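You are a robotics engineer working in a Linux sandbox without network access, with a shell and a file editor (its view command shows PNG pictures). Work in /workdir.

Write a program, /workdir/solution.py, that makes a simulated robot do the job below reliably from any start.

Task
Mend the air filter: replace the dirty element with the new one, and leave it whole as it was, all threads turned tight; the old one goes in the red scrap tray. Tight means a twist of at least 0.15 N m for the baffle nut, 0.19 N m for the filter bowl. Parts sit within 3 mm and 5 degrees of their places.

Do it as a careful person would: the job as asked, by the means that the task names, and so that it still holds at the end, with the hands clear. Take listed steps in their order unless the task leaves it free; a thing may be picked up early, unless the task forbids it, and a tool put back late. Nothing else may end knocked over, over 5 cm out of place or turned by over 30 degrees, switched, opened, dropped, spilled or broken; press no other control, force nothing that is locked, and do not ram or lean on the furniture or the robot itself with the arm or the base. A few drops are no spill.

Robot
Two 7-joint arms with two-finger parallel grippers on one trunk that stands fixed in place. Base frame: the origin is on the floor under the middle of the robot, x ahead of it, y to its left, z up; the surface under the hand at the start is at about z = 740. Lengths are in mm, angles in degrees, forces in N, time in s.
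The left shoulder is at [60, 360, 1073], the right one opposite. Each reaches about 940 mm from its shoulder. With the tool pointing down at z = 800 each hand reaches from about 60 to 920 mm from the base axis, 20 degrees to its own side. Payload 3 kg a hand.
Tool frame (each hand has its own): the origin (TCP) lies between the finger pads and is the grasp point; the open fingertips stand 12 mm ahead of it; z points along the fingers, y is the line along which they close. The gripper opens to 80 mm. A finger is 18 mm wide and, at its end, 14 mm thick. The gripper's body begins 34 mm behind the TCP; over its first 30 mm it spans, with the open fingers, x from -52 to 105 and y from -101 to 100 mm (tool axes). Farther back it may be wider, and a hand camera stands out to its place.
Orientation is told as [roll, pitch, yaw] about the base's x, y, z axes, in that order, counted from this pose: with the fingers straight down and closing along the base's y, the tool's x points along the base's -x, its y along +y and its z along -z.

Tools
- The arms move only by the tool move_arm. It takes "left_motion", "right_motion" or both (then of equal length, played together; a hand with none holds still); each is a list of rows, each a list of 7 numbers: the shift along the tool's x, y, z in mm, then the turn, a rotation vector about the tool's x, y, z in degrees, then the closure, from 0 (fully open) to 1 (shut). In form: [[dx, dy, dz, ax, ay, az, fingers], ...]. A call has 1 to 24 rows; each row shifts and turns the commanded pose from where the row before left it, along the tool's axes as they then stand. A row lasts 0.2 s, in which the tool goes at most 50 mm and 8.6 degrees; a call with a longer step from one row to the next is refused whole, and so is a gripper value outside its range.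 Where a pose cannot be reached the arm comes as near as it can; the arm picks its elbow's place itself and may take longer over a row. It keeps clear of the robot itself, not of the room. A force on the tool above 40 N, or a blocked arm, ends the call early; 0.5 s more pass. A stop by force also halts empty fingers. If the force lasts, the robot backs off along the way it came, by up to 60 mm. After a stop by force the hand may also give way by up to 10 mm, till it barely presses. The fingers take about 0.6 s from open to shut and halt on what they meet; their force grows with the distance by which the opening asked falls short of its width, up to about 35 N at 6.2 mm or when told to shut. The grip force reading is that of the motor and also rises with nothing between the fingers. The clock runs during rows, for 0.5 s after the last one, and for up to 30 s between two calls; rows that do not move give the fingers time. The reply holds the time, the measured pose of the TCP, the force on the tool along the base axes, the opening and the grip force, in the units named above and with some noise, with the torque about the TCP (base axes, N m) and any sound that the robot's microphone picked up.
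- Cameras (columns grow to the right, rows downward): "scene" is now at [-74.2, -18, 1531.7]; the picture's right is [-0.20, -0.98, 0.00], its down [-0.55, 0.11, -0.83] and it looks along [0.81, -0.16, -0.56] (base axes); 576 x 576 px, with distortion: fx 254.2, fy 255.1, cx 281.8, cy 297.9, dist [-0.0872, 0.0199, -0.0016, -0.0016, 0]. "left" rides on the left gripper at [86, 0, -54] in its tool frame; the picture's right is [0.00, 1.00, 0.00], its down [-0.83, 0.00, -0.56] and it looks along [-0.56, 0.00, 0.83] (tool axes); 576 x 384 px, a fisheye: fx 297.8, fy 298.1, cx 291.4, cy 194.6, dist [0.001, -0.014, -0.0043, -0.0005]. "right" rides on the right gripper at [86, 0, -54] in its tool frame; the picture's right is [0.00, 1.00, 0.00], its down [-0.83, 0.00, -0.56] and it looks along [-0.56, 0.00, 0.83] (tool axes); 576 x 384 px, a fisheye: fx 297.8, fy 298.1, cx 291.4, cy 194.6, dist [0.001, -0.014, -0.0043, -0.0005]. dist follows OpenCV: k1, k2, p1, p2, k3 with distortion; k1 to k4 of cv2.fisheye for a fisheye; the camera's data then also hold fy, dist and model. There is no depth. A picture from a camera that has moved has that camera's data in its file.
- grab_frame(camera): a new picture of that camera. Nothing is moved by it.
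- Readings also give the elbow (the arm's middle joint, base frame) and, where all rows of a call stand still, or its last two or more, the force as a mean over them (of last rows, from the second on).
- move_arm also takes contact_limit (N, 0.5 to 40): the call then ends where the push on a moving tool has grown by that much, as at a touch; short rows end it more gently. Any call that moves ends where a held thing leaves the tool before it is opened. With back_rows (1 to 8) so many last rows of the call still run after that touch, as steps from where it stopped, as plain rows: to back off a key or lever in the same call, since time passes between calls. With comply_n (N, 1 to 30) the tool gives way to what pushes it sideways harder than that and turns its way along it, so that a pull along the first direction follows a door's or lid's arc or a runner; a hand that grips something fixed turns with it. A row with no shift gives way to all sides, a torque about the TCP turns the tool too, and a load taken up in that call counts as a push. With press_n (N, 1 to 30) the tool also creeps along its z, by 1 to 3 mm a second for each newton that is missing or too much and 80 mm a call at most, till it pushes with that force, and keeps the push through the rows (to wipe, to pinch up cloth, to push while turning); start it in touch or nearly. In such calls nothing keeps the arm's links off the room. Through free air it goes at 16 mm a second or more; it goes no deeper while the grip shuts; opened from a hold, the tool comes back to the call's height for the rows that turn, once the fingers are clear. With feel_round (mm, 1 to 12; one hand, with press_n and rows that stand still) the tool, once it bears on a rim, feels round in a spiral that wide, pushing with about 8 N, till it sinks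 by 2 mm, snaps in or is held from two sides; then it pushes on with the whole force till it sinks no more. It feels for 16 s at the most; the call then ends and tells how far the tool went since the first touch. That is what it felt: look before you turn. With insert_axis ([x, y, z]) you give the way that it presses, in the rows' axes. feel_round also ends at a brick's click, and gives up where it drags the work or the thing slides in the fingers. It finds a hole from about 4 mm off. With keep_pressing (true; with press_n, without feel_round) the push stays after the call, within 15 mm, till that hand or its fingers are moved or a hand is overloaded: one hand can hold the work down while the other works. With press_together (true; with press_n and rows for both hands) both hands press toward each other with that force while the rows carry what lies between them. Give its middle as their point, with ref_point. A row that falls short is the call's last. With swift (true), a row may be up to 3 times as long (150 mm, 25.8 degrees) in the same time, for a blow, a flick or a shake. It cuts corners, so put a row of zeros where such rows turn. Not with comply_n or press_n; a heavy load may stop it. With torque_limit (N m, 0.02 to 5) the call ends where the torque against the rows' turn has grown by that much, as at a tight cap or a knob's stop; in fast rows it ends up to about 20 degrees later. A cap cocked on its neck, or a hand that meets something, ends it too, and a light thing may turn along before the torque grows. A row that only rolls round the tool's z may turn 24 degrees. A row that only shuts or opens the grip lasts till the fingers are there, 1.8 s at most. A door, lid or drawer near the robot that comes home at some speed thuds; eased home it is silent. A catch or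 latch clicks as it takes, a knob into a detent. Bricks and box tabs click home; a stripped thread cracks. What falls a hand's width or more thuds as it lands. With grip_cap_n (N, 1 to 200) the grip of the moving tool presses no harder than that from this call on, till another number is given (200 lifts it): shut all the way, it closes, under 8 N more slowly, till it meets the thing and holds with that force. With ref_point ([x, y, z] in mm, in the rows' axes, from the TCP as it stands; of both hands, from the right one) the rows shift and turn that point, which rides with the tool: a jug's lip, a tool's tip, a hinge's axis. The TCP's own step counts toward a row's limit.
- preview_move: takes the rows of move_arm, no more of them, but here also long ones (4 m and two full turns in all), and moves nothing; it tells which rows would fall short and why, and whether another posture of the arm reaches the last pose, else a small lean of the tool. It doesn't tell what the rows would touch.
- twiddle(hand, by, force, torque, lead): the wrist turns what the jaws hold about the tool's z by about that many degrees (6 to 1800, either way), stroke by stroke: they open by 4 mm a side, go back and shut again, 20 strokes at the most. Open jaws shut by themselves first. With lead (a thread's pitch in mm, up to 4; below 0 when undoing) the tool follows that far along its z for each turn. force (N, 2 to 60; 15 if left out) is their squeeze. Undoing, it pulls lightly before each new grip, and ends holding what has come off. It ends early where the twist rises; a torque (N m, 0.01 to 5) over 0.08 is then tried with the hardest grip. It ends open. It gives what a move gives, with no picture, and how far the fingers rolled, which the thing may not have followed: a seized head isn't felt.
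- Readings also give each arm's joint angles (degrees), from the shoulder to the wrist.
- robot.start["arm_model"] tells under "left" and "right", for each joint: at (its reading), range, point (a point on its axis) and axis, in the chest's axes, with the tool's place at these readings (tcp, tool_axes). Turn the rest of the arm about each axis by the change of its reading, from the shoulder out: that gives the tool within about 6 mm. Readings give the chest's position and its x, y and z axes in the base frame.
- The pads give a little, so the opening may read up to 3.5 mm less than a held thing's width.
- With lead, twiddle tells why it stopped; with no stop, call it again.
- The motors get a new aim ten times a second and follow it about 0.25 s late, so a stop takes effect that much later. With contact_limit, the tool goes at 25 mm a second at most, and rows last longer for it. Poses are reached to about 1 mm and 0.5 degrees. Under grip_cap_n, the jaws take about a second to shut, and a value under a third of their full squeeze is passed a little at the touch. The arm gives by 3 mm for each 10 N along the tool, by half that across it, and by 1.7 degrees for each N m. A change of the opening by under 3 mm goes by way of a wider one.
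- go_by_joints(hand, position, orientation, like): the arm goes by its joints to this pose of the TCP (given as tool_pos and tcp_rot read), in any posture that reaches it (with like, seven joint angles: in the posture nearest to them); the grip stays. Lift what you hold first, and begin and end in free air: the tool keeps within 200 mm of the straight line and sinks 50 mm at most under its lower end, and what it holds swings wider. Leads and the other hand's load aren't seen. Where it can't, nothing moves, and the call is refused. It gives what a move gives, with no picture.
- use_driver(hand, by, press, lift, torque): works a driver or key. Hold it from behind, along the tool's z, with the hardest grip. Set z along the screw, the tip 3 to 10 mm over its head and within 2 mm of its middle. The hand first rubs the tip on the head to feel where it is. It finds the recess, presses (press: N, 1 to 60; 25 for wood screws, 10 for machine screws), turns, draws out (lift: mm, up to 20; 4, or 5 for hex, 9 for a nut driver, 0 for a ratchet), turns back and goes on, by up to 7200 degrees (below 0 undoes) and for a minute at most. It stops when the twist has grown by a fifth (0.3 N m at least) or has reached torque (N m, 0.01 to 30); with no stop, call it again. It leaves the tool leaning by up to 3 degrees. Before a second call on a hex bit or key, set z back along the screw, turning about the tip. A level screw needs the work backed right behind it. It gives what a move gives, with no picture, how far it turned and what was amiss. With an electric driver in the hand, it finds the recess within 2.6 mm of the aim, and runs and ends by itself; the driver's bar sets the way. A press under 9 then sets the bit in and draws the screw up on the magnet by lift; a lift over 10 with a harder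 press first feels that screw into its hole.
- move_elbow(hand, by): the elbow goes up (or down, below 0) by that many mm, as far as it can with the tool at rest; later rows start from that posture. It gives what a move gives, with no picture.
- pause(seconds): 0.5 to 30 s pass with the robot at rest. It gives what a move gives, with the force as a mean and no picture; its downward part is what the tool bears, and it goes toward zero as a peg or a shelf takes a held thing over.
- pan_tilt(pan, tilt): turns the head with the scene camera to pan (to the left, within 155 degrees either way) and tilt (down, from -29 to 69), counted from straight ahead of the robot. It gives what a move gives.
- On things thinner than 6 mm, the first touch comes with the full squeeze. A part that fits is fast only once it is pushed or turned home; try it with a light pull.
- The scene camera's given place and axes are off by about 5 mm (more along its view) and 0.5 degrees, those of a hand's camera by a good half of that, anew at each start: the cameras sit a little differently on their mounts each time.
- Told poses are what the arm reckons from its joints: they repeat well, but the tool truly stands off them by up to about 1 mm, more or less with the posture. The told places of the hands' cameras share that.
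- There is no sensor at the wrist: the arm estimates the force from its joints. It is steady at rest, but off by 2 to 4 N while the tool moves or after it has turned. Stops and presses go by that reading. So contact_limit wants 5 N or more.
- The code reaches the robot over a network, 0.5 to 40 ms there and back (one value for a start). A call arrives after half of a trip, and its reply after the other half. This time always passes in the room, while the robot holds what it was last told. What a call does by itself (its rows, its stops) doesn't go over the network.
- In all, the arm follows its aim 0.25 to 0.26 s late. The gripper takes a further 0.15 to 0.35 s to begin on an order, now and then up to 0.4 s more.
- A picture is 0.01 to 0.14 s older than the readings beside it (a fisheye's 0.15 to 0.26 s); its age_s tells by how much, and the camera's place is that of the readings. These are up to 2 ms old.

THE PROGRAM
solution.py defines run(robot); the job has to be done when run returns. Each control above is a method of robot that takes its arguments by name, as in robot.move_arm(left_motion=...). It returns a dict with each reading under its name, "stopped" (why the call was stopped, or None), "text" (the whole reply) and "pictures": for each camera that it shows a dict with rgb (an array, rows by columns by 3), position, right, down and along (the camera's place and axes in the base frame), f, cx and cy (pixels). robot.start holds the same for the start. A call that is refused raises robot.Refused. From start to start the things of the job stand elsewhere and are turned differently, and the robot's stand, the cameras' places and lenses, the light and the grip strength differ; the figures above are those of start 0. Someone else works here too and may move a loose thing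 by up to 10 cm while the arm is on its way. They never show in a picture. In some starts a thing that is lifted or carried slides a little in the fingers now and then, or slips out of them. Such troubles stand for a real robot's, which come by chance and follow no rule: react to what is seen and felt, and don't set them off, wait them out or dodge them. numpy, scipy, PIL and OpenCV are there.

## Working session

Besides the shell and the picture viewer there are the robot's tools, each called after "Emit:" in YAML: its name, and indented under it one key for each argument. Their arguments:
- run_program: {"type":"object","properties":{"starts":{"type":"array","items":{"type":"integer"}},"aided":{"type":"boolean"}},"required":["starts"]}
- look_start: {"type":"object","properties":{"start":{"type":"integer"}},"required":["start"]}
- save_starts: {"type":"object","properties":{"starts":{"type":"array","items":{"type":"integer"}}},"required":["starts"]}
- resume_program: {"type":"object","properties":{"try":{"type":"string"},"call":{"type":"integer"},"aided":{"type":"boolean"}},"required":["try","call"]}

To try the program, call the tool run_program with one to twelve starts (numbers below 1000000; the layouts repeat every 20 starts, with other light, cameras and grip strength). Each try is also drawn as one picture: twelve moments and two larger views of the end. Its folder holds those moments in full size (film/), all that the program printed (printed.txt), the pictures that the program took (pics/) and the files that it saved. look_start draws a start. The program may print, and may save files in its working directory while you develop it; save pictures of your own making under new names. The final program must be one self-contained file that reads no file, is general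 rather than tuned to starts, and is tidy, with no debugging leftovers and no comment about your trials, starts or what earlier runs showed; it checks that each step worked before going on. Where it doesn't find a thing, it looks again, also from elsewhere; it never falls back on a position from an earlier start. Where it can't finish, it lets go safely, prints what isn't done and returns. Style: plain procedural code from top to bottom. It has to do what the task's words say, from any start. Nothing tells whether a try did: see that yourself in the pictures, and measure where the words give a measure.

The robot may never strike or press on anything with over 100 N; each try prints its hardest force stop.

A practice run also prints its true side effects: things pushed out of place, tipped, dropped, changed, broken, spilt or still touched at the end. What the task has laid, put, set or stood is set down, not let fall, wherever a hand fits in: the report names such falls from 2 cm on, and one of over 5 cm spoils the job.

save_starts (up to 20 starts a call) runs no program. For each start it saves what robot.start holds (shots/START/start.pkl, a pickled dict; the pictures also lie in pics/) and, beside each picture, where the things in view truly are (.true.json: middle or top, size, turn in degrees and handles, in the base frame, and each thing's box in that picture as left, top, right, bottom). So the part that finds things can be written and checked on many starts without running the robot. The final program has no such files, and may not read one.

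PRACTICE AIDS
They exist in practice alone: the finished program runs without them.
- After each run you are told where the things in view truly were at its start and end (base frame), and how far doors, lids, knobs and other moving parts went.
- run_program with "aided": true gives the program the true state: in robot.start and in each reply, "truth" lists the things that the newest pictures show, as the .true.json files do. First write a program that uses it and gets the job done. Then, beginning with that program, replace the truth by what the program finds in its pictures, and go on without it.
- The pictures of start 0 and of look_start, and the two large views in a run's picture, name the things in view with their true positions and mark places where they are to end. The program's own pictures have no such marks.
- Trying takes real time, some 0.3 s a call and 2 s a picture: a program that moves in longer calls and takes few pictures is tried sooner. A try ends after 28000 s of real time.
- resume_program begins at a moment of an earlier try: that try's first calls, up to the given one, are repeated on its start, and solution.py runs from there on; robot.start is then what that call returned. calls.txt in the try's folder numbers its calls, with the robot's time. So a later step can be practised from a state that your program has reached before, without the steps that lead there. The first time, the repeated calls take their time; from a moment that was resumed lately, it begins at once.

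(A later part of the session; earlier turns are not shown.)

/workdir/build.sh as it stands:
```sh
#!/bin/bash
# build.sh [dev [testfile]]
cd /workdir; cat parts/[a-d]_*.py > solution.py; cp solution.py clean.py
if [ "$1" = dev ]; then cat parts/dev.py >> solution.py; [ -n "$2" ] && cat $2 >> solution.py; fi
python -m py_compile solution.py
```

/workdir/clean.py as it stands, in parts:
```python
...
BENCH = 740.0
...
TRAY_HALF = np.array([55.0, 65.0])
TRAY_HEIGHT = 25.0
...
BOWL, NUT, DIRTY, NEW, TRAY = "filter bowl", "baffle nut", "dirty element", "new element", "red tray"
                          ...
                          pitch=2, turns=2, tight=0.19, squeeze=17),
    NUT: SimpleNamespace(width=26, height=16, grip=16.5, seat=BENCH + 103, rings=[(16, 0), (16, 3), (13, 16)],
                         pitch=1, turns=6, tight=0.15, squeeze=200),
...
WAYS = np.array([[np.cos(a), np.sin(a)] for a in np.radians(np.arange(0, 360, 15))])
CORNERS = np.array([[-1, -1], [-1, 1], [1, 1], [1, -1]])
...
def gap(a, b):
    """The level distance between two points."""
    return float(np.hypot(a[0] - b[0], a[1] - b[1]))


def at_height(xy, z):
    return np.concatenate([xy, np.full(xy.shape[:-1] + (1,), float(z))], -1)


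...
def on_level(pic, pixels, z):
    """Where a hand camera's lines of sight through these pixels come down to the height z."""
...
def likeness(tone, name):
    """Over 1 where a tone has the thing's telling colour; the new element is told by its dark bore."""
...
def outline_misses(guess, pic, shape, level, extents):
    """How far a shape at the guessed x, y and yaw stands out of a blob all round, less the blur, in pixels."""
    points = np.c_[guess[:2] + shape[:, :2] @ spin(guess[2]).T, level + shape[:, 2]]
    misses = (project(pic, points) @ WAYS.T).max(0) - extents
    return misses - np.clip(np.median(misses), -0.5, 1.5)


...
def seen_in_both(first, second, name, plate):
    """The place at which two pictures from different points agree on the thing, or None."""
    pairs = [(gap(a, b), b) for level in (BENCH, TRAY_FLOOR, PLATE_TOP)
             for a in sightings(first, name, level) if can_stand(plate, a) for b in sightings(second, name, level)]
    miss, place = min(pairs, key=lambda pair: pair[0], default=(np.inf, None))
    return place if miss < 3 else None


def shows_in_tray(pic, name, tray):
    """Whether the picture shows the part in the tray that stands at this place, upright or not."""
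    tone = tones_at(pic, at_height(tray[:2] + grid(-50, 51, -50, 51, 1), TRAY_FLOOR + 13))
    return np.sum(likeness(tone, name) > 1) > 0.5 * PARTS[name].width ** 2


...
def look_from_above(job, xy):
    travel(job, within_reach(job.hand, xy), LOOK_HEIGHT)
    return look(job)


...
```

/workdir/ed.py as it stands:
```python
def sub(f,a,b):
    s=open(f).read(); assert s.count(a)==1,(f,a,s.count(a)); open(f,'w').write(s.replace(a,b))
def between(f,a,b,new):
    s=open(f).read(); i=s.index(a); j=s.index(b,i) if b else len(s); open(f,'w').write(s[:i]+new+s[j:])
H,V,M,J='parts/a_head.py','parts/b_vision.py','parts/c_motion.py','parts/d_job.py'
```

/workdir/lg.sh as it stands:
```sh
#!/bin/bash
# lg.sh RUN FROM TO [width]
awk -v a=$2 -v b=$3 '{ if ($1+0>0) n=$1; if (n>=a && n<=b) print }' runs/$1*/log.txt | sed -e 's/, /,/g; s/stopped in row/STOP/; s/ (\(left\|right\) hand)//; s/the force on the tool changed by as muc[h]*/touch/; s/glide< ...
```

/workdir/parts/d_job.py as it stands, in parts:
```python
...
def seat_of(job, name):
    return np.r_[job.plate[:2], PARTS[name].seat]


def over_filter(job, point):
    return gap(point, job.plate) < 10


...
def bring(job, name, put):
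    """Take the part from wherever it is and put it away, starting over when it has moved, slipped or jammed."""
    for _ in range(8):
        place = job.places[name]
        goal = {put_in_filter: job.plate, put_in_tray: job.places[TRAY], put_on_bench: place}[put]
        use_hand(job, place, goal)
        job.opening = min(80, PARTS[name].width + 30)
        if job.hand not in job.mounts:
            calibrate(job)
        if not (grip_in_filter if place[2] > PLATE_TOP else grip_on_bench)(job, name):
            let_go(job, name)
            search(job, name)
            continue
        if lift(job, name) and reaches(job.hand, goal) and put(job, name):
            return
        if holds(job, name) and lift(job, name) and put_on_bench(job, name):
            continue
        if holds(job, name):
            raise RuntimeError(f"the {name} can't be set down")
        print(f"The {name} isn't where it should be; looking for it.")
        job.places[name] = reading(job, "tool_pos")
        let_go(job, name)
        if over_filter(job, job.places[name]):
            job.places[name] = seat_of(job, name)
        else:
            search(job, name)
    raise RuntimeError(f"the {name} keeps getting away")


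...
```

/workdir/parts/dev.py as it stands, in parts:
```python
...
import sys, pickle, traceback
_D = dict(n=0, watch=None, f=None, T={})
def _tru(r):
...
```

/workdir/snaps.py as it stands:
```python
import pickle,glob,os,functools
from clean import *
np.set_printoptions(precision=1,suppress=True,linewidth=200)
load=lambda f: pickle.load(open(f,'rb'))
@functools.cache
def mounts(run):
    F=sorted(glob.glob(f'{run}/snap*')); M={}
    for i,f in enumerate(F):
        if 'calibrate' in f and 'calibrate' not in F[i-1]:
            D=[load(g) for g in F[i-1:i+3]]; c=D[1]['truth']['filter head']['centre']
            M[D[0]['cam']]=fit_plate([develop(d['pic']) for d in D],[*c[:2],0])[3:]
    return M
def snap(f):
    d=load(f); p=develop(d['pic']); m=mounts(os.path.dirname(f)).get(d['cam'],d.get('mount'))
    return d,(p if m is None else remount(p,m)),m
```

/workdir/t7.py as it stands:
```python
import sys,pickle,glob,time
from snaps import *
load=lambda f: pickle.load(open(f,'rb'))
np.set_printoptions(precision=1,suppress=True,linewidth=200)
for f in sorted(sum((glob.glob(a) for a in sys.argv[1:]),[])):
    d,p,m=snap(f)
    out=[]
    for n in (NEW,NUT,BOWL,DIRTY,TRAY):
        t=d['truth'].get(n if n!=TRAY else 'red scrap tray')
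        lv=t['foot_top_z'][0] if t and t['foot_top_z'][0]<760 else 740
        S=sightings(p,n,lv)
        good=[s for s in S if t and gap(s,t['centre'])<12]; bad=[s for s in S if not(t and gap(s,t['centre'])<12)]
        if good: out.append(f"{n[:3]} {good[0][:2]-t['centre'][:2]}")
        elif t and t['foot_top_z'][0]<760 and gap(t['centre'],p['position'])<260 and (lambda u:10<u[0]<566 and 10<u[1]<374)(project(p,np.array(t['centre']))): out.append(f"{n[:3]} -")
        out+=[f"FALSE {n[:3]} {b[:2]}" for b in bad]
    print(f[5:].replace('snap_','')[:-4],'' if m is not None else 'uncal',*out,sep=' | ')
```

View /workdir/pics/m.png

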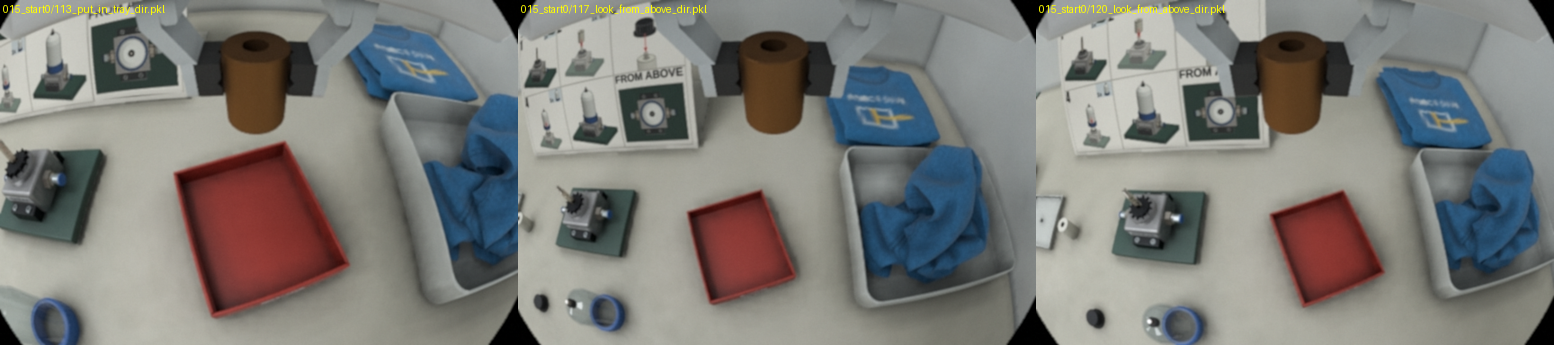

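```bash
cd /workdir && cat > t10.py <<'E'
from snaps import *
import sys
for f in sys.argv[1:]:
    d,p,m=snap(f); t=d['truth']['red scrap tray']
    shape = np.concatenate([at_height(CORNERS * TRAY_HALF, z) for z in (0, TRAY_HEIGHT)]); level=740; pic=p
    print(f,t['centre'],t['yaw'],t['size'])
    for least in (1,1.4,1.9):
        mask=likeness(p['tone'],TRAY)>least
        for contour in cv2.findContours(mask.astype(np.uint8), cv2.RETR_LIST, cv2.CHAIN_APPROX_NONE)[0]:
            if cv2.contourArea(contour, oriented=True) > -8000: continue
            middle = on_level(pic, contour[:, 0].mean(0), level + shape[:, 2].mean())
            allowed = 0.7 + 0.03 * 130 * pic["f"] / np.linalg.norm(middle - pic["position"])
            guess, data = np.r_[middle[:2], 0], (pic, shape, level, (contour[:, 0] @ WAYS.T).max(0))
            m0=outline_misses(guess, *data).mean()
            guess[2] = min(range(0, 360, 20), key=lambda yaw: outline_misses(np.r_[guess[:2], yaw], *data).std())
            fit = least_squares(outline_misses, guess, args=data, loss="soft_l1", max_nfev=30)
            print(' ',least,middle,round(allowed,1),round(m0,1),guess[2],fit.x,np.percentile(np.abs(fit.fun), 80).round(1),fit.nfev)
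E
python t10.py runs/015*/snap_113* runs/014*/snap_150*; ./lg.sh 015 177 234 170| grep -v -E "travel|pic look<lfa"
```

```text
runs/015_start0/snap_113_put_in_tray_dir.pkl [626.0, -281.0, 752.0] -70.0 [110.0, 130.0, 25.0]
  1 [ 619.3 -280.9  752.5] 5.9 1.7 20.0 [ 623.3 -284.    20.9] 10.0 25
  1.4 [ 619.3 -280.9  752.5] 5.9 2.4 20.0 [ 623.8 -283.9   20.8] 9.6 28
  1.9 [ 619.4 -281.   752.5] 5.9 3.2 20.0 [ 623.4 -283.5   20.9] 9.9 30
runs/014_start9/snap_150_hover_over_filter_new.pkl [599.0, -332.0, 752.0] -76.0 [110.0, 130.0, 25.0]
  1 [ 596.5 -317.8  752.5] 4.3 1.1 100.0 [ 599.1 -333.1  103.3] 0.9 13
  1.4 [ 596.3 -317.8  752.5] 4.3 1.5 100.0 [ 598.9 -333.3  103.2] 1.3 14
  1.9 [ 596.5 -318.   752.5] 4.3 1.9 100.0 [ 599.1 -334.4  103.2] 1.8 13
177 236.6 r fing<let_go [600.6,-259.8,777.6] [-0.1,0.0,-40.3] F [0.4,-0.6,2.9] Tz 0.05 w 52.2 j7 61.4 ('dir',600,-260,763,-77,0) (652,-40,-90) 
178 238.3 r let_go [600.4,-259.7,914.1] [-0.2,0.0,-40.3] F [0.0,-0.6,-0.3] Tz 0.06 w 52.2 j7 55.3 ('dir',600,-260,763,-77,0) (652,-40,-90) 
188 pic look<gob [ 6.52e+02 -3.96e+01  5.00e-01] [ 600.7 -259.8  745. ]
189 249.5 r gob [600.8,-259.9,825.8] [0.2,0.1,119.7] F [-1.9,4.7,2.4] Tz 0.55 w 56.2 j7 -98.3 ('dir',600,-260,763,-77,0) (652,-40,-90) 
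191 pic look<gob [ 6.52e+02 -3.96e+01  5.00e-01] [ 600.7 -259.8  745. ]
192 251.5 r gob [598.0,-256.2,811.3] [0.1,0.1,119.7] F [-2.4,4.3,1.0] Tz 0.42 w 56.2 j7 -96.9 ('dir',600,-260,763,-77,0) (652,-40,-90) 
193 253.2 r feel_down<gob [598.2,-255.6,782.5] [-0.1,-0.3,119.7] F [1.2,1.1,2.5] Tz 0.08 w 56.2 j7 -95.9 ('dir',600,-260,763,-77,0) (652,-40,-90) 
194 254.8 r feel_down<gob [597.6,-256.9,769.3] [0.2,0.1,119.7] F [-1.0,-1.6,2.1] Tz -0.01 w 56.0 j7 -94.9 ('dir',600,-260,763,-77,0) (652,-40,-90) 
195 256.4 r fing<gob [597.5,-256.9,768.2] [0.1,0.2,119.7] F [-0.5,-0.9,0.3] Tz -0.21 w 25.5 j7 -94.6 ('dir',599,-261,763,-77,0) (652,-40,-90) 
196 258.8 r lift [598.0,-256.0,903.5] [0.1,0.2,119.7] F [-2.0,-0.6,-2.5] Tz 0.03 w 25.5 j7 -102.0 ('dir',599,-260,899,-77,0) (652,-40,-90) 
200 pic look<put_in_tray [ 6.52e+02 -3.96e+01  5.00e-01] [ 598. -256.  740.]
210 pic look<put_in_tray [ 6.52e+02 -3.96e+01  5.00e-01] [ 598. -256.  740.]
220 pic look<put_in_tray [ 6.52e+02 -3.96e+01  5.00e-01] [ 598. -256.  740.]
228 287.8 r lift [605.5,-236.0,902.7] [-0.1,-0.2,0.2] F [-0.3,-4.5,-2.7] Tz -0.3 w 25.5 j7 15.4 ('dir',602,-237,898,163,0) (652,-40,-90) 
230 290.6 r set_down<put_on_bench [411.9,-219.8,813.2] [0.3,0.1,0.1] F [-0.6,-5.4,-1.6] Tz -0.29 w 25.5 j7 25.6 ('dir',408,-220,809,163,0) (652,-40,-90) 
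231 292.8 r feel_down<set_down [411.7,-219.6,777.1] [-0.2,0.2,0.1] F [0.7,1.1,-0.2] Tz 0.02 w 25.5 j7 31.2 ('dir',408,-220,772,163,0) (652,-40,-90) 
232 294.5 r feel_down<set_down [412.0,-219.6,763.2] [-0.2,0.2,0.1] F [-0.7,-0.7,-0.3] Tz 0.11 w 25.5 j7 32.2 ('dir',408,-220,758,163,0) (652,-40,-90) 
233 295.6 r fing<let_go<set_down [412.0,-219.7,763.2] [-0.2,0.2,0.1] F [-1.3,-0.6,-0.1] Tz 0.16 w 51.5 j7 32.2 ('dir',408,-220,758,163,0) (652,-40,-90) 
234 297.7 r let_go<set_down [411.6,-220.6,914.4] [0.3,-0.1,0.1] F [0.2,0.3,-1.1] Tz -0.11 w 51.5 j7 17.0 ('dir',408,-220,758,163,0) (652,-40,-90) 
```

```bash
cd /workdir && ./lg.sh 015 30 99 150| grep -v -E "travel|pic look<lfa|fing<regrip.* w (39|62)"
```

```text
32 pic look<hover<gif [ 6.521e+02 -3.960e+01  2.000e-01] [652. -42. 792.]
33 32.9 r roll_to<gif [652.0,-39.1,915.5] [0.0,-0.1,-64.4] F [1.0,-4.3,-0.8] Tz -0.4 w 80.0 j7 91.5 ('fil',653,-40,839,-90,0) (653,-40,-90) 
34 33.7 r gif [651.8,-39.9,906.2] [0.0,-0.1,-63.9] F [-0.5,-4.9,-0.9] Tz -0.2 w 80.0 j7 91.0 ('fil',653,-40,839,-90,0) (653,-40,-90) 
35 35.8 r feel_down<gif [652.9,-39.2,871.0] [0.2,0.3,-63.9] F [0.3,1.8,1.4] Tz -0.01 w 80.0 j7 90.5 ('fil',653,-40,839,-90,0) (653,-40,-90) 
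36 37.5 r feel_down<gif [651.9,-39.5,856.7] [-0.1,-0.1,-63.8] F [0.9,0.0,-0.8] Tz 0.02 w 80.0 j7 90.8 ('fil',653,-40,839,-90,0) (653,-40,-90) 
37 39.2 r fing<gif [652.9,-39.3,857.1] [-0.1,-0.1,-63.9] F [3.4,1.1,-2.4] Tz 0.05 w 47.5 j7 90.8 ('fil',653,-40,839,-90,0) (653,-40,-90) 
38 42.3 r turn_part<unscrew<gif [652.4,-39.0,858.7] [-0.2,0.3,-173.6] F [-2.8,7.3,4.3] Tz 0.51 w 47.5 j7 -136.4 ('fil',653,-40,840,160,0) (653,-40,-90
40 46.0 r regrip<unscrew<gif [652.4,-39.9,857.6] [-0.1,0.2,-45.3] F [-0.8,-0.7,-1.0] Tz 0.11 w 62.5 j7 73.4 ('fil',653,-40,840,160,0) (653,-40,-90) 
41 47.6 r fing<regrip<unscrew [652.9,-39.2,857.7] [-0.2,0.2,-44.9] F [-1.5,-0.1,-0.9] Tz 0.03 w 47.3 j7 73.1 ('fil',653,-40,840,160,0) (653,-40,-90) 
42 50.7 r turn_part<unscrew<gif [652.8,-39.1,859.3] [-0.2,0.2,-154.8] F [-3.1,5.0,4.9] Tz 0.57 w 47.3 j7 -154.1 ('fil',653,-40,841,50,0) (653,-40,-90)
44 54.6 r regrip<unscrew<gif [652.0,-40.0,858.7] [0.0,0.1,-44.3] F [0.4,-0.6,-0.6] Tz -0.17 w 62.3 j7 72.8 ('fil',653,-40,841,50,0) (653,-40,-90) 
45 56.2 r fing<regrip<unscrew [652.9,-39.4,859.4] [0.0,0.1,-44.2] F [5.0,2.4,1.3] Tz 0.01 w 47.3 j7 72.8 ('fil',653,-40,841,50,0) (653,-40,-90) 
46 58.6 r turn_part<unscrew<gif [652.3,-38.1,860.4] [-0.2,0.0,106.1] F [-0.8,8.2,2.4] Tz 0.48 w 47.3 j7 -62.7 ('fil',653,-40,842,-159,0) (653,-40,-90)
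47 60.3 r unscrew<gif [652.3,-39.5,862.0] [0.0,-0.1,-153.8] F [-4.4,8.4,0.1] Tz 0.48 w 47.3 j7 -155.0 ('fil',653,-40,844,-59,0) (653,-40,-90) 
48 61.6 r comes_free<unscrew<gif [652.4,-40.5,867.3] [0.0,-0.1,-153.8] F [0.1,-0.3,0.0] Tz -0.07 w 47.3 j7 -155.2 ('fil',653,-41,849,-59,0) (653,-40,-
49 63.2 r lift [652.6,-39.7,939.5] [0.0,-0.1,-153.8] F [0.6,0.7,-2.2] Tz 0.03 w 47.3 j7 -157.7 ('fil',653,-40,922,-59,0) (653,-40,-90) 
52 68.2 r set_down<put_on_bench [512.3,-99.2,849.5] [0.1,-0.1,-0.2] F [2.8,-4.0,-1.7] Tz -0.31 w 47.3 j7 36.6 ('fil',512,-100,832,94,0) (653,-40,-90) 
53 70.3 r feel_down<set_down [512.7,-99.7,812.6] [0.1,-0.1,-0.3] F [-0.9,0.4,0.5] Tz 0.09 w 47.3 j7 39.5 ('fil',512,-100,795,94,0) (653,-40,-90) 
54 72.0 r feel_down<set_down [512.6,-99.6,804.3] [0.1,-0.1,-0.2] F [1.4,1.9,0.0] Tz -0.04 w 47.3 j7 40.0 ('fil',512,-101,787,94,0) (653,-40,-90) ['STO
55 73.1 r fing<let_go<set_down [512.5,-99.6,804.3] [0.1,-0.1,-0.2] F [1.2,1.7,-0.5] Tz -0.03 w 74.5 j7 40.0 ('fil',512,-101,786,94,0) (653,-40,-90) 
56 74.6 r let_go<set_down [512.6,-99.5,915.1] [-0.2,0.2,-0.2] F [0.2,-1.4,-0.1] Tz -0.09 w 74.5 j7 33.7 ('fil',512,-101,786,94,0) (653,-40,-90) 
59 pic look<hover<gif [ 6.524e+02 -3.960e+01  2.000e-01] [652. -42. 843.]
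60 78.2 r roll_to<gif [652.9,-40.6,915.1] [0.1,0.3,-60.9] F [1.1,-2.8,-1.3] Tz -0.43 w 56.4 j7 90.8 ('baf',653,-40,851,-90,0) (653,-40,-90) 
61 78.9 r gif [652.2,-39.8,881.4] [-0.2,-0.1,-60.1] F [1.0,-0.2,-1.3] Tz -0.47 w 56.4 j7 90.6 ('baf',653,-40,851,-90,0) (653,-40,-90) 
62 81.0 r feel_down<gif [652.6,-39.4,858.9] [-0.2,-0.1,-60.0] F [1.0,-1.6,0.8] Tz 0.06 w 56.4 j7 90.7 ('baf',653,-40,851,-90,0) (653,-40,-90) 
63 82.7 r fing<gif [653.0,-39.1,859.3] [0.0,-0.1,-60.0] F [3.1,-3.4,-0.1] Tz 0.09 w 25.3 j7 90.6 ('baf',653,-40,851,-90,0) (653,-40,-90) 
64 86.0 r turn_part<unscrew<gif [652.4,-39.3,860.6] [-0.1,0.3,-146.5] F [-4.4,4.2,6.2] Tz 0.6 w 25.3 j7 -159.3 ('baf',653,-40,852,-176,0) (653,-40,-90
65 87.0 r fing<regrip<unscrew [652.4,-39.1,860.6] [0.2,0.0,-146.5] F [-4.7,4.6,5.2] Tz 0.62 w 40.3 j7 -159.2 ('baf',653,-40,852,-176,0) (653,-40,-90) 
66 89.9 r regrip<unscrew<gif [652.4,-40.6,859.7] [0.0,-0.2,-41.3] F [-0.6,-3.0,1.5] Tz 0.29 w 40.3 j7 73.9 ('baf',653,-40,852,-176,0) (653,-40,-90) 
67 91.0 r fing<regrip<unscrew [653.1,-39.3,860.1] [0.1,-0.2,-40.4] F [1.6,-0.4,0.2] Tz 0.18 w 25.3 j7 73.2 ('baf',653,-40,852,-176,0) (653,-40,-90) 
68 94.3 r turn_part<unscrew<gif [652.5,-39.5,861.1] [0.0,0.0,-126.8] F [-2.9,2.1,3.9] Tz 0.7 w 25.3 j7 -177.4 ('baf',653,-40,852,97,0) (653,-40,-90) 
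69 95.5 r fing<regrip<unscrew [652.4,-39.5,861.1] [0.0,0.1,-126.8] F [-2.8,3.4,2.0] Tz 0.67 w 40.3 j7 -177.4 ('baf',653,-40,852,97,0) (653,-40,-90) 
70 98.6 r regrip<unscrew<gif [652.4,-40.0,860.9] [0.0,0.2,-39.9] F [1.6,-1.8,1.1] Tz 0.17 w 40.3 j7 72.8 ('baf',653,-40,852,97,0) (653,-40,-90) 
71 99.8 r fing<regrip<unscrew [652.8,-39.3,861.2] [0.0,0.2,-39.3] F [1.2,0.8,2.2] Tz 0.09 w 25.3 j7 72.2 ('baf',652,-40,852,98,0) (652,-40,-90) 
72 103.1 r turn_part<unscrew<gif [651.9,-39.6,862.2] [-0.1,0.1,-125.6] F [-5.6,3.3,3.9] Tz 0.74 w 25.3 j7 -178.7 ('baf',652,-40,853,11,0) (652,-40,-90
73 104.2 r fing<regrip<unscrew [652.2,-40.3,861.9] [-0.1,0.1,-125.6] F [-1.9,2.0,2.8] Tz 0.7 w 40.3 j7 -178.7 ('baf',652,-40,853,12,0) (652,-40,-90) 
74 107.3 r regrip<unscrew<gif [652.5,-39.8,862.3] [-0.2,0.0,-39.8] F [0.7,-2.0,1.3] Tz 0.16 w 40.3 j7 72.8 ('baf',652,-40,853,12,0) (652,-40,-90) 
75 108.5 r fing<regrip<unscrew [652.7,-39.4,862.4] [-0.2,-0.1,-39.4] F [1.6,-2.2,1.2] Tz 0.07 w 25.5 j7 72.5 ('baf',652,-40,853,12,0) (652,-40,-90) 
76 111.8 r turn_part<unscrew<gif [651.9,-39.6,863.2] [0.0,0.0,-125.5] F [-4.7,2.7,5.2] Tz 0.74 w 25.5 j7 -178.8 ('baf',652,-40,854,-74,0) (652,-40,-90
77 113.0 r fing<regrip<unscrew [652.9,-39.7,863.2] [0.0,0.0,-125.5] F [-3.2,3.8,4.2] Tz 0.79 w 40.5 j7 -178.9 ('baf',652,-40,854,-73,0) (652,-40,-90) 
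78 116.1 r regrip<unscrew<gif [652.1,-39.3,862.6] [0.1,0.1,-40.1] F [-0.4,-1.1,-0.4] Tz 0.17 w 40.5 j7 73.0 ('baf',652,-40,854,-73,0) (652,-40,-90) 
79 117.2 r fing<regrip<unscrew [652.1,-39.1,862.7] [-0.1,-0.1,-39.6] F [0.1,-0.6,-0.4] Tz 0.1 w 25.1 j7 72.8 ('baf',652,-40,854,-73,0) (652,-40,-90) 
80 120.5 r turn_part<unscrew<gif [652.2,-39.2,863.6] [0.1,0.0,-125.7] F [-3.2,6.4,4.2] Tz 0.73 w 25.1 j7 -178.6 ('baf',652,-40,855,-159,0) (652,-40,-9
81 121.7 r fing<regrip<unscrew [652.1,-39.2,863.6] [0.1,0.0,-125.7] F [-3.4,4.9,4.5] Tz 0.64 w 40.1 j7 -178.5 ('baf',652,-40,855,-160,0) (652,-40,-90)
82 124.8 r regrip<unscrew<gif [653.3,-40.1,863.5] [-0.2,0.3,-39.7] F [-0.2,0.0,0.1] Tz 0.24 w 40.1 j7 72.3 ('baf',652,-40,855,-160,0) (652,-40,-90) 
83 126.0 r fing<regrip<unscrew [653.1,-39.6,863.9] [-0.2,0.3,-39.0] F [2.7,0.3,-0.4] Tz 0.16 w 25.5 j7 71.7 ('baf',652,-40,855,-160,0) (652,-40,-90) 
84 129.3 r turn_part<unscrew<gif [651.7,-39.8,864.8] [-0.2,-0.1,-125.4] F [-6.3,3.3,2.2] Tz 0.6 w 25.5 j7 -178.7 ('baf',652,-40,855,114,0) (652,-40,-9
85 130.4 r fing<regrip<unscrew [652.5,-40.3,864.7] [-0.2,-0.1,-125.4] F [-3.6,3.1,1.5] Tz 0.58 w 40.5 j7 -178.8 ('baf',652,-40,856,114,0) (652,-40,-90
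86 133.6 r regrip<unscrew<gif [652.8,-39.0,863.9] [-0.1,-0.2,-40.0] F [-1.1,-1.8,0.7] Tz 0.17 w 40.5 j7 73.6 ('baf',652,-40,856,114,0) (652,-40,-90) 
87 134.7 r fing<regrip<unscrew [652.4,-39.1,864.2] [-0.2,-0.3,-39.4] F [-1.5,-2.1,0.3] Tz 0.13 w 25.3 j7 73.1 ('baf',652,-40,855,114,0) (652,-40,-90) 
88 138.0 r turn_part<unscrew<gif [652.2,-39.3,865.5] [0.1,0.2,-125.9] F [-2.3,3.8,4.2] Tz 0.59 w 25.3 j7 -178.3 ('baf',652,-40,856,27,0) (652,-40,-90)
89 138.9 r fing<regrip<unscrew [652.2,-39.2,865.6] [0.1,0.2,-125.4] F [-2.0,4.2,3.8] Tz 0.64 w 40.3 j7 -178.7 ('baf',652,-40,856,28,0) (652,-40,-90) 
90 142.1 r regrip<unscrew<gif [653.4,-40.3,864.8] [-0.4,0.1,-39.8] F [-1.2,-2.5,-0.4] Tz 0.28 w 40.3 j7 73.4 ('baf',652,-40,856,28,0) (652,-40,-90) 
91 143.2 r fing<regrip<unscrew [653.0,-39.6,864.7] [-0.3,0.1,-39.4] F [-0.7,-1.6,-0.4] Tz 0.22 w 25.3 j7 73.2 ('baf',652,-40,856,28,0) (652,-40,-90) 
92 145.7 r turn_part<unscrew<gif [651.6,-38.1,865.4] [0.0,0.2,134.3] F [-7.3,4.8,4.6] Tz 0.98 w 25.3 j7 -85.1 ('baf',652,-40,857,-158,0) (652,-40,-90)
93 147.5 r unscrew<gif [652.1,-39.6,867.2] [0.0,-0.3,-125.5] F [-7.6,2.6,2.6] Tz 0.8 w 25.3 j7 -178.6 ('baf',653,-40,858,-58,0) (652,-40,-90) 
94 148.8 r comes_free<unscrew<gif [652.5,-39.9,873.7] [0.1,-0.2,-125.7] F [0.1,0.6,-1.0] Tz -0.11 w 25.3 j7 -178.7 ('baf',653,-40,865,-58,0) (652,-40,
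95 149.7 r lift [653.1,-39.4,890.7] [0.1,-0.2,-125.7] F [1.5,0.6,-1.6] Tz -0.15 w 25.3 j7 -179.2 ('baf',654,-39,882,-58,0) (652,-40,-90) 
98 154.9 r set_down<put_on_bench [492.3,60.7,801.7] [0.0,-0.1,-0.6] F [2.6,-3.7,0.1] Tz -0.32 w 25.3 j7 58.5 ('baf',491,60,793,67,0) (652,-40,-90) 
99 157.1 r feel_down<set_down [492.8,60.3,766.1] [0.0,0.0,-0.6] F [1.0,0.6,-3.0] Tz -0.11 w 25.3 j7 59.6 ('baf',492,59,758,67,0) (652,-40,-90) 
```

```bash
cd /workdir && python - <<'E'
from ed import *
sub(H,"grip=16.5","grip=18")
sub(V,"range(0, 360, 20), key","range(0, 180, 5), key")
sub(V,"pairs = [(gap(a, b), b) for level","pairs = [(gap(a, b) + 0.6 * (level > BENCH), b) for level")
sub(J,'''        if over_filter(job, job.places[name]):
            job.places[name] = seat_of(job, name)
        else:
''','''        if over_filter(job, job.places[name]):
            job.places[name] = seat_of(job, name)
        elif put is put_in_tray and shows_in_tray(look_from_above(job, job.places[TRAY]), name, job.places[TRAY]):
            return
        else:
''')
sub(J,"    for _ in range(8):\n        place = job.places[name]","    for _ in range(10):\n        place = job.places[name]")
sub('parts/dev.py',"_D = dict(","np.set_printoptions(suppress=True)\n_D = dict(")
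E
./build.sh dev; python t7.py 'runs/015*/snap*' 2>&1 | cut -c12-170 | grep -E " -( |$)|FALSE (baf|fil|dir|red)|grip_on"
```

```text
011_look_from_above_red |  | FALSE baf [706.4  77. ] | red [-0.9 -0.1]
024_calibrate_fil |  | new [-1.7  1.3] | FALSE new [632.6 204.9] | FALSE fil [ 875.  -122.1]
032_hover_over_filter_fil |  | new [-1.8  1.5] | FALSE new [621.1 212.7] | red -
059_hover_over_filter_baf |  | new [-1.8  1.7] | FALSE new [621.6 213.6] | red -
105_hover_over_filter_dir |  | new [-1.6  1.7] | FALSE new [621.6 213.2] | red -
113_put_in_tray_dir |  | fil - | red [-0.9 -0.2]
120_look_from_above_dir |  | new [-2.2  2.8] | baf [-1.3 -0.4] | fil - | red [-0.8  0.1]
123_put_in_tray_dir |  | fil - | red [-0.9 -0.1]
130_look_from_above_dir |  | new [-1.9  3.3] | baf [-1.  -0.2] | fil - | red [-1.  -0.1]
133_put_in_tray_dir |  | fil - | red [-1.1 -0. ]
151_grip_on_bench_dir |  | dir [ 0.3 -0.4] | red [-0.6  0.3]
154_grip_on_bench_dir |  | dir [-0.3 -0.7] | red [-0.8  0.1]
167_look_from_above_dir |  | new [-2.   2.6] | FALSE new [617.8 211.5] | baf [-1.5 -0.1] | FALSE baf [890.2  56.6] | fil [-1.1  1.4] | dir [-0.3  0.4] | red [-
170_grip_on_bench_dir |  | dir [-0.8 -0. ] | red [-0.8  0.4]
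173_grip_on_bench_dir |  | dir [-0.7 -0.1] | red [-0.6  0.2]
188_grip_on_bench_dir |  | baf [-0.5 -1.4] | fil [-1.5  1.5] | dir [-0.6  1.4] | red [-0.3 -0.4]
191_grip_on_bench_dir |  | fil [-1.4  2.5] | dir [-0.2  0.7] | red [-0.2  0.1]
200_put_in_tray_dir |  | fil - | red [-1.4  0.3]
210_put_in_tray_dir |  | fil - | red [-1.1  0.2]
220_put_in_tray_dir |  | fil - | red [-1.1  0.1]
237_grip_on_bench_dir |  | FALSE new [579.5  82.4] | baf [-1.   0.7] | fil [0.4 1.6] | dir [-0.3 -0.7] | red [0.5 0.7]
240_grip_on_bench_dir |  | baf [-0.5  1.8] | fil - | dir [-0.5 -0.7]
250_look_from_above_dir |  | FALSE new [592.9  94.7] | baf [-0.9 -0.1] | FALSE baf [ 413.7 -214.4] | fil [0.4 1.8] | dir [-0.7 -0.3] | red [ 0.3 -0.4]
253_look_from_above_dir |  | baf [-1.  -0.1] | FALSE baf [ 414.  -216.6] | fil [0.1 1.2] | dir [-0.7 -0.3] | red [-0.3  0.1]
256_grip_on_bench_dir |  | baf [-0.9  0.6] | FALSE baf [ 412.2 -215.8] | fil [0.3 1.5] | dir [-1.  -0.4] | red [0.5 1.1]
259_grip_on_bench_dir |  | baf [-0.3  1.7] | fil - | dir [-1.1 -0.4]
267_put_in_tray_dir |  | fil - | red [-1.2  0.2]
277_put_in_tray_dir |  | fil - | red [-1.1  0.3]
284_look_from_above_dir |  | new [-2.2  2. ] | baf [-1.3 -0.6] | FALSE baf [884.3  59.8] | fil - | red [-1.2  0.1]
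287_put_in_tray_dir |  | fil - | red [-1.1  0.2]
304_grip_on_bench_dir |  | FALSE new [579.   82.3] | baf [-1.2  0.6] | FALSE baf [ 414.7 -222.5] | fil [0.2 1.7] | dir [-0.6 -0.4] | red [0.7 0.9]
307_grip_on_bench_dir |  | baf [-0.6  1.7] | fil - | dir [-0.7 -0.4]
315_put_in_tray_dir |  | fil - | red [-1.3 -0.1]
325_put_in_tray_dir |  | fil - | red [-1.2  0.4]
332_look_from_above_dir |  | new [-1.7  2.5] | baf [-1.  -0.7] | FALSE baf [953.6 -69. ] | fil [-1.   1.1] | red [-0.9 -0.1]
335_put_in_tray_dir |  | fil - | red [-1.1  0.2]
342_look_from_above_dir |  | new [-2.1  3.4] | baf [-1.5  0. ] | FALSE baf [886.1  61.4] | FALSE baf [883.6 -46.2] | fil - | red [-0.9  0.5]
352_grip_on_bench_dir |  | FALSE new [579.4  82.2] | baf [-1.2  0.3] | FALSE baf [ 416.5 -222.3] | fil [0.2 1.4] | dir [-1.1 -0.3] | red [0.7 0.9]
355_grip_on_bench_dir |  | baf [-0.6  1.7] | fil - | dir [-0.5  0.6]
363_look_from_above_dir |  | baf [-0.7 -0.1] | FALSE baf [ 429.8 -137.1] | fil [0.2 0.9] | dir [-0.1  0.1] | red [ 0.2 -0.3]
```

Emit:
run_program:
  starts: [20]
  aided: true

```text
start 20: the program ran to its end; ended at 704 s after 466 calls; force stops 0; side effects: none; picture: runs/016_start20/film.png
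truly, at the start (base frame, mm): new element middle [623.0, 138.0, 758.0], turned -90.0 degrees; baffle nut middle [653.0, -40.0, 851.0], turned -90.0 degrees; filter bowl middle [653.0, -40.0, 839.0], turned -90.0 degrees; dirty element middle [653.0, -40.0, 825.0], turned -90.0 degrees; red scrap tray top [626.0, -281.0, 745.0], turned -70.0 degrees; red scrap tray middle [626.0, -281.0, 752.0], turned -70.0 degrees; filter head middle [653.0, -40.0, 795.0], turned -90.0 degrees; white spares tray middle [632.0, 248.0, 747.0], turned -87.0 degrees; orange t-shirt middle [652.0, 491.0, 780.0], its own corners (two of the hem, then the upper outer ends) [[696.0, 432.0, 745.0], [648.0, 468.0, 745.0], [659.0, 590.0, 745.0], [735.0, 452.0, 745.0]], the middle of its top edge [645.0, 516.0, 801.0], 17% lying open; blue t-shirt middle [652.0, -569.0, 780.0], its own corners (two of the hem, then the upper outer ends) [[696.0, -628.0, 745.0], [648.0, -592.0, 745.0], [659.0, -470.0, 745.0], [735.0, -608.0, 745.0]], the middle of its top edge [645.0, -544.0, 801.0], 17% lying open
truly, at the end (base frame, mm): new element middle [654.0, -47.0, 825.0], turned -88.0 degrees; baffle nut middle [654.0, -46.0, 851.0], turned -169.0 degrees; filter bowl middle [514.0, -108.0, 786.0], turned 98.0 degrees; dirty element middle [625.0, -282.0, 763.0], turned -92.0 degrees; red scrap tray top [626.0, -281.0, 745.0], turned -70.0 degrees; orange t-shirt middle [652.0, 491.0, 780.0], its own corners (two of the hem, then the upper outer ends) [[696.0, 432.0, 745.0], [648.0, 468.0, 745.0], [659.0, 590.0, 745.0], [735.0, 452.0, 745.0]], the middle of its top edge [645.0, 516.0, 801.0], 17% lying open; blue t-shirt middle [652.0, -569.0, 780.0], its own corners (two of the hem, then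 the upper outer ends) [[696.0, -628.0, 745.0], [648.0, -592.0, 745.0], [659.0, -470.0, 745.0], [735.0, -608.0, 745.0]], the middle of its top edge [645.0, -544.0, 801.0], 17% lying open; shirt basket middle [650.0, 495.0, 765.0], turned -90.0 degrees; shirt basket middle [650.0, -565.0, 765.0], turned -90.0 degrees; red scrap tray middle [626.0, -281.0, 752.0], turned -70.0 degrees; white spares tray middle [632.0, 248.0, 747.0], turned -87.0 degrees
The baffle nut is tight: it holds against 0.20 N m.
Stopped: the filter bowl keeps getting away. Not done: screw the filter bowl tight.
```

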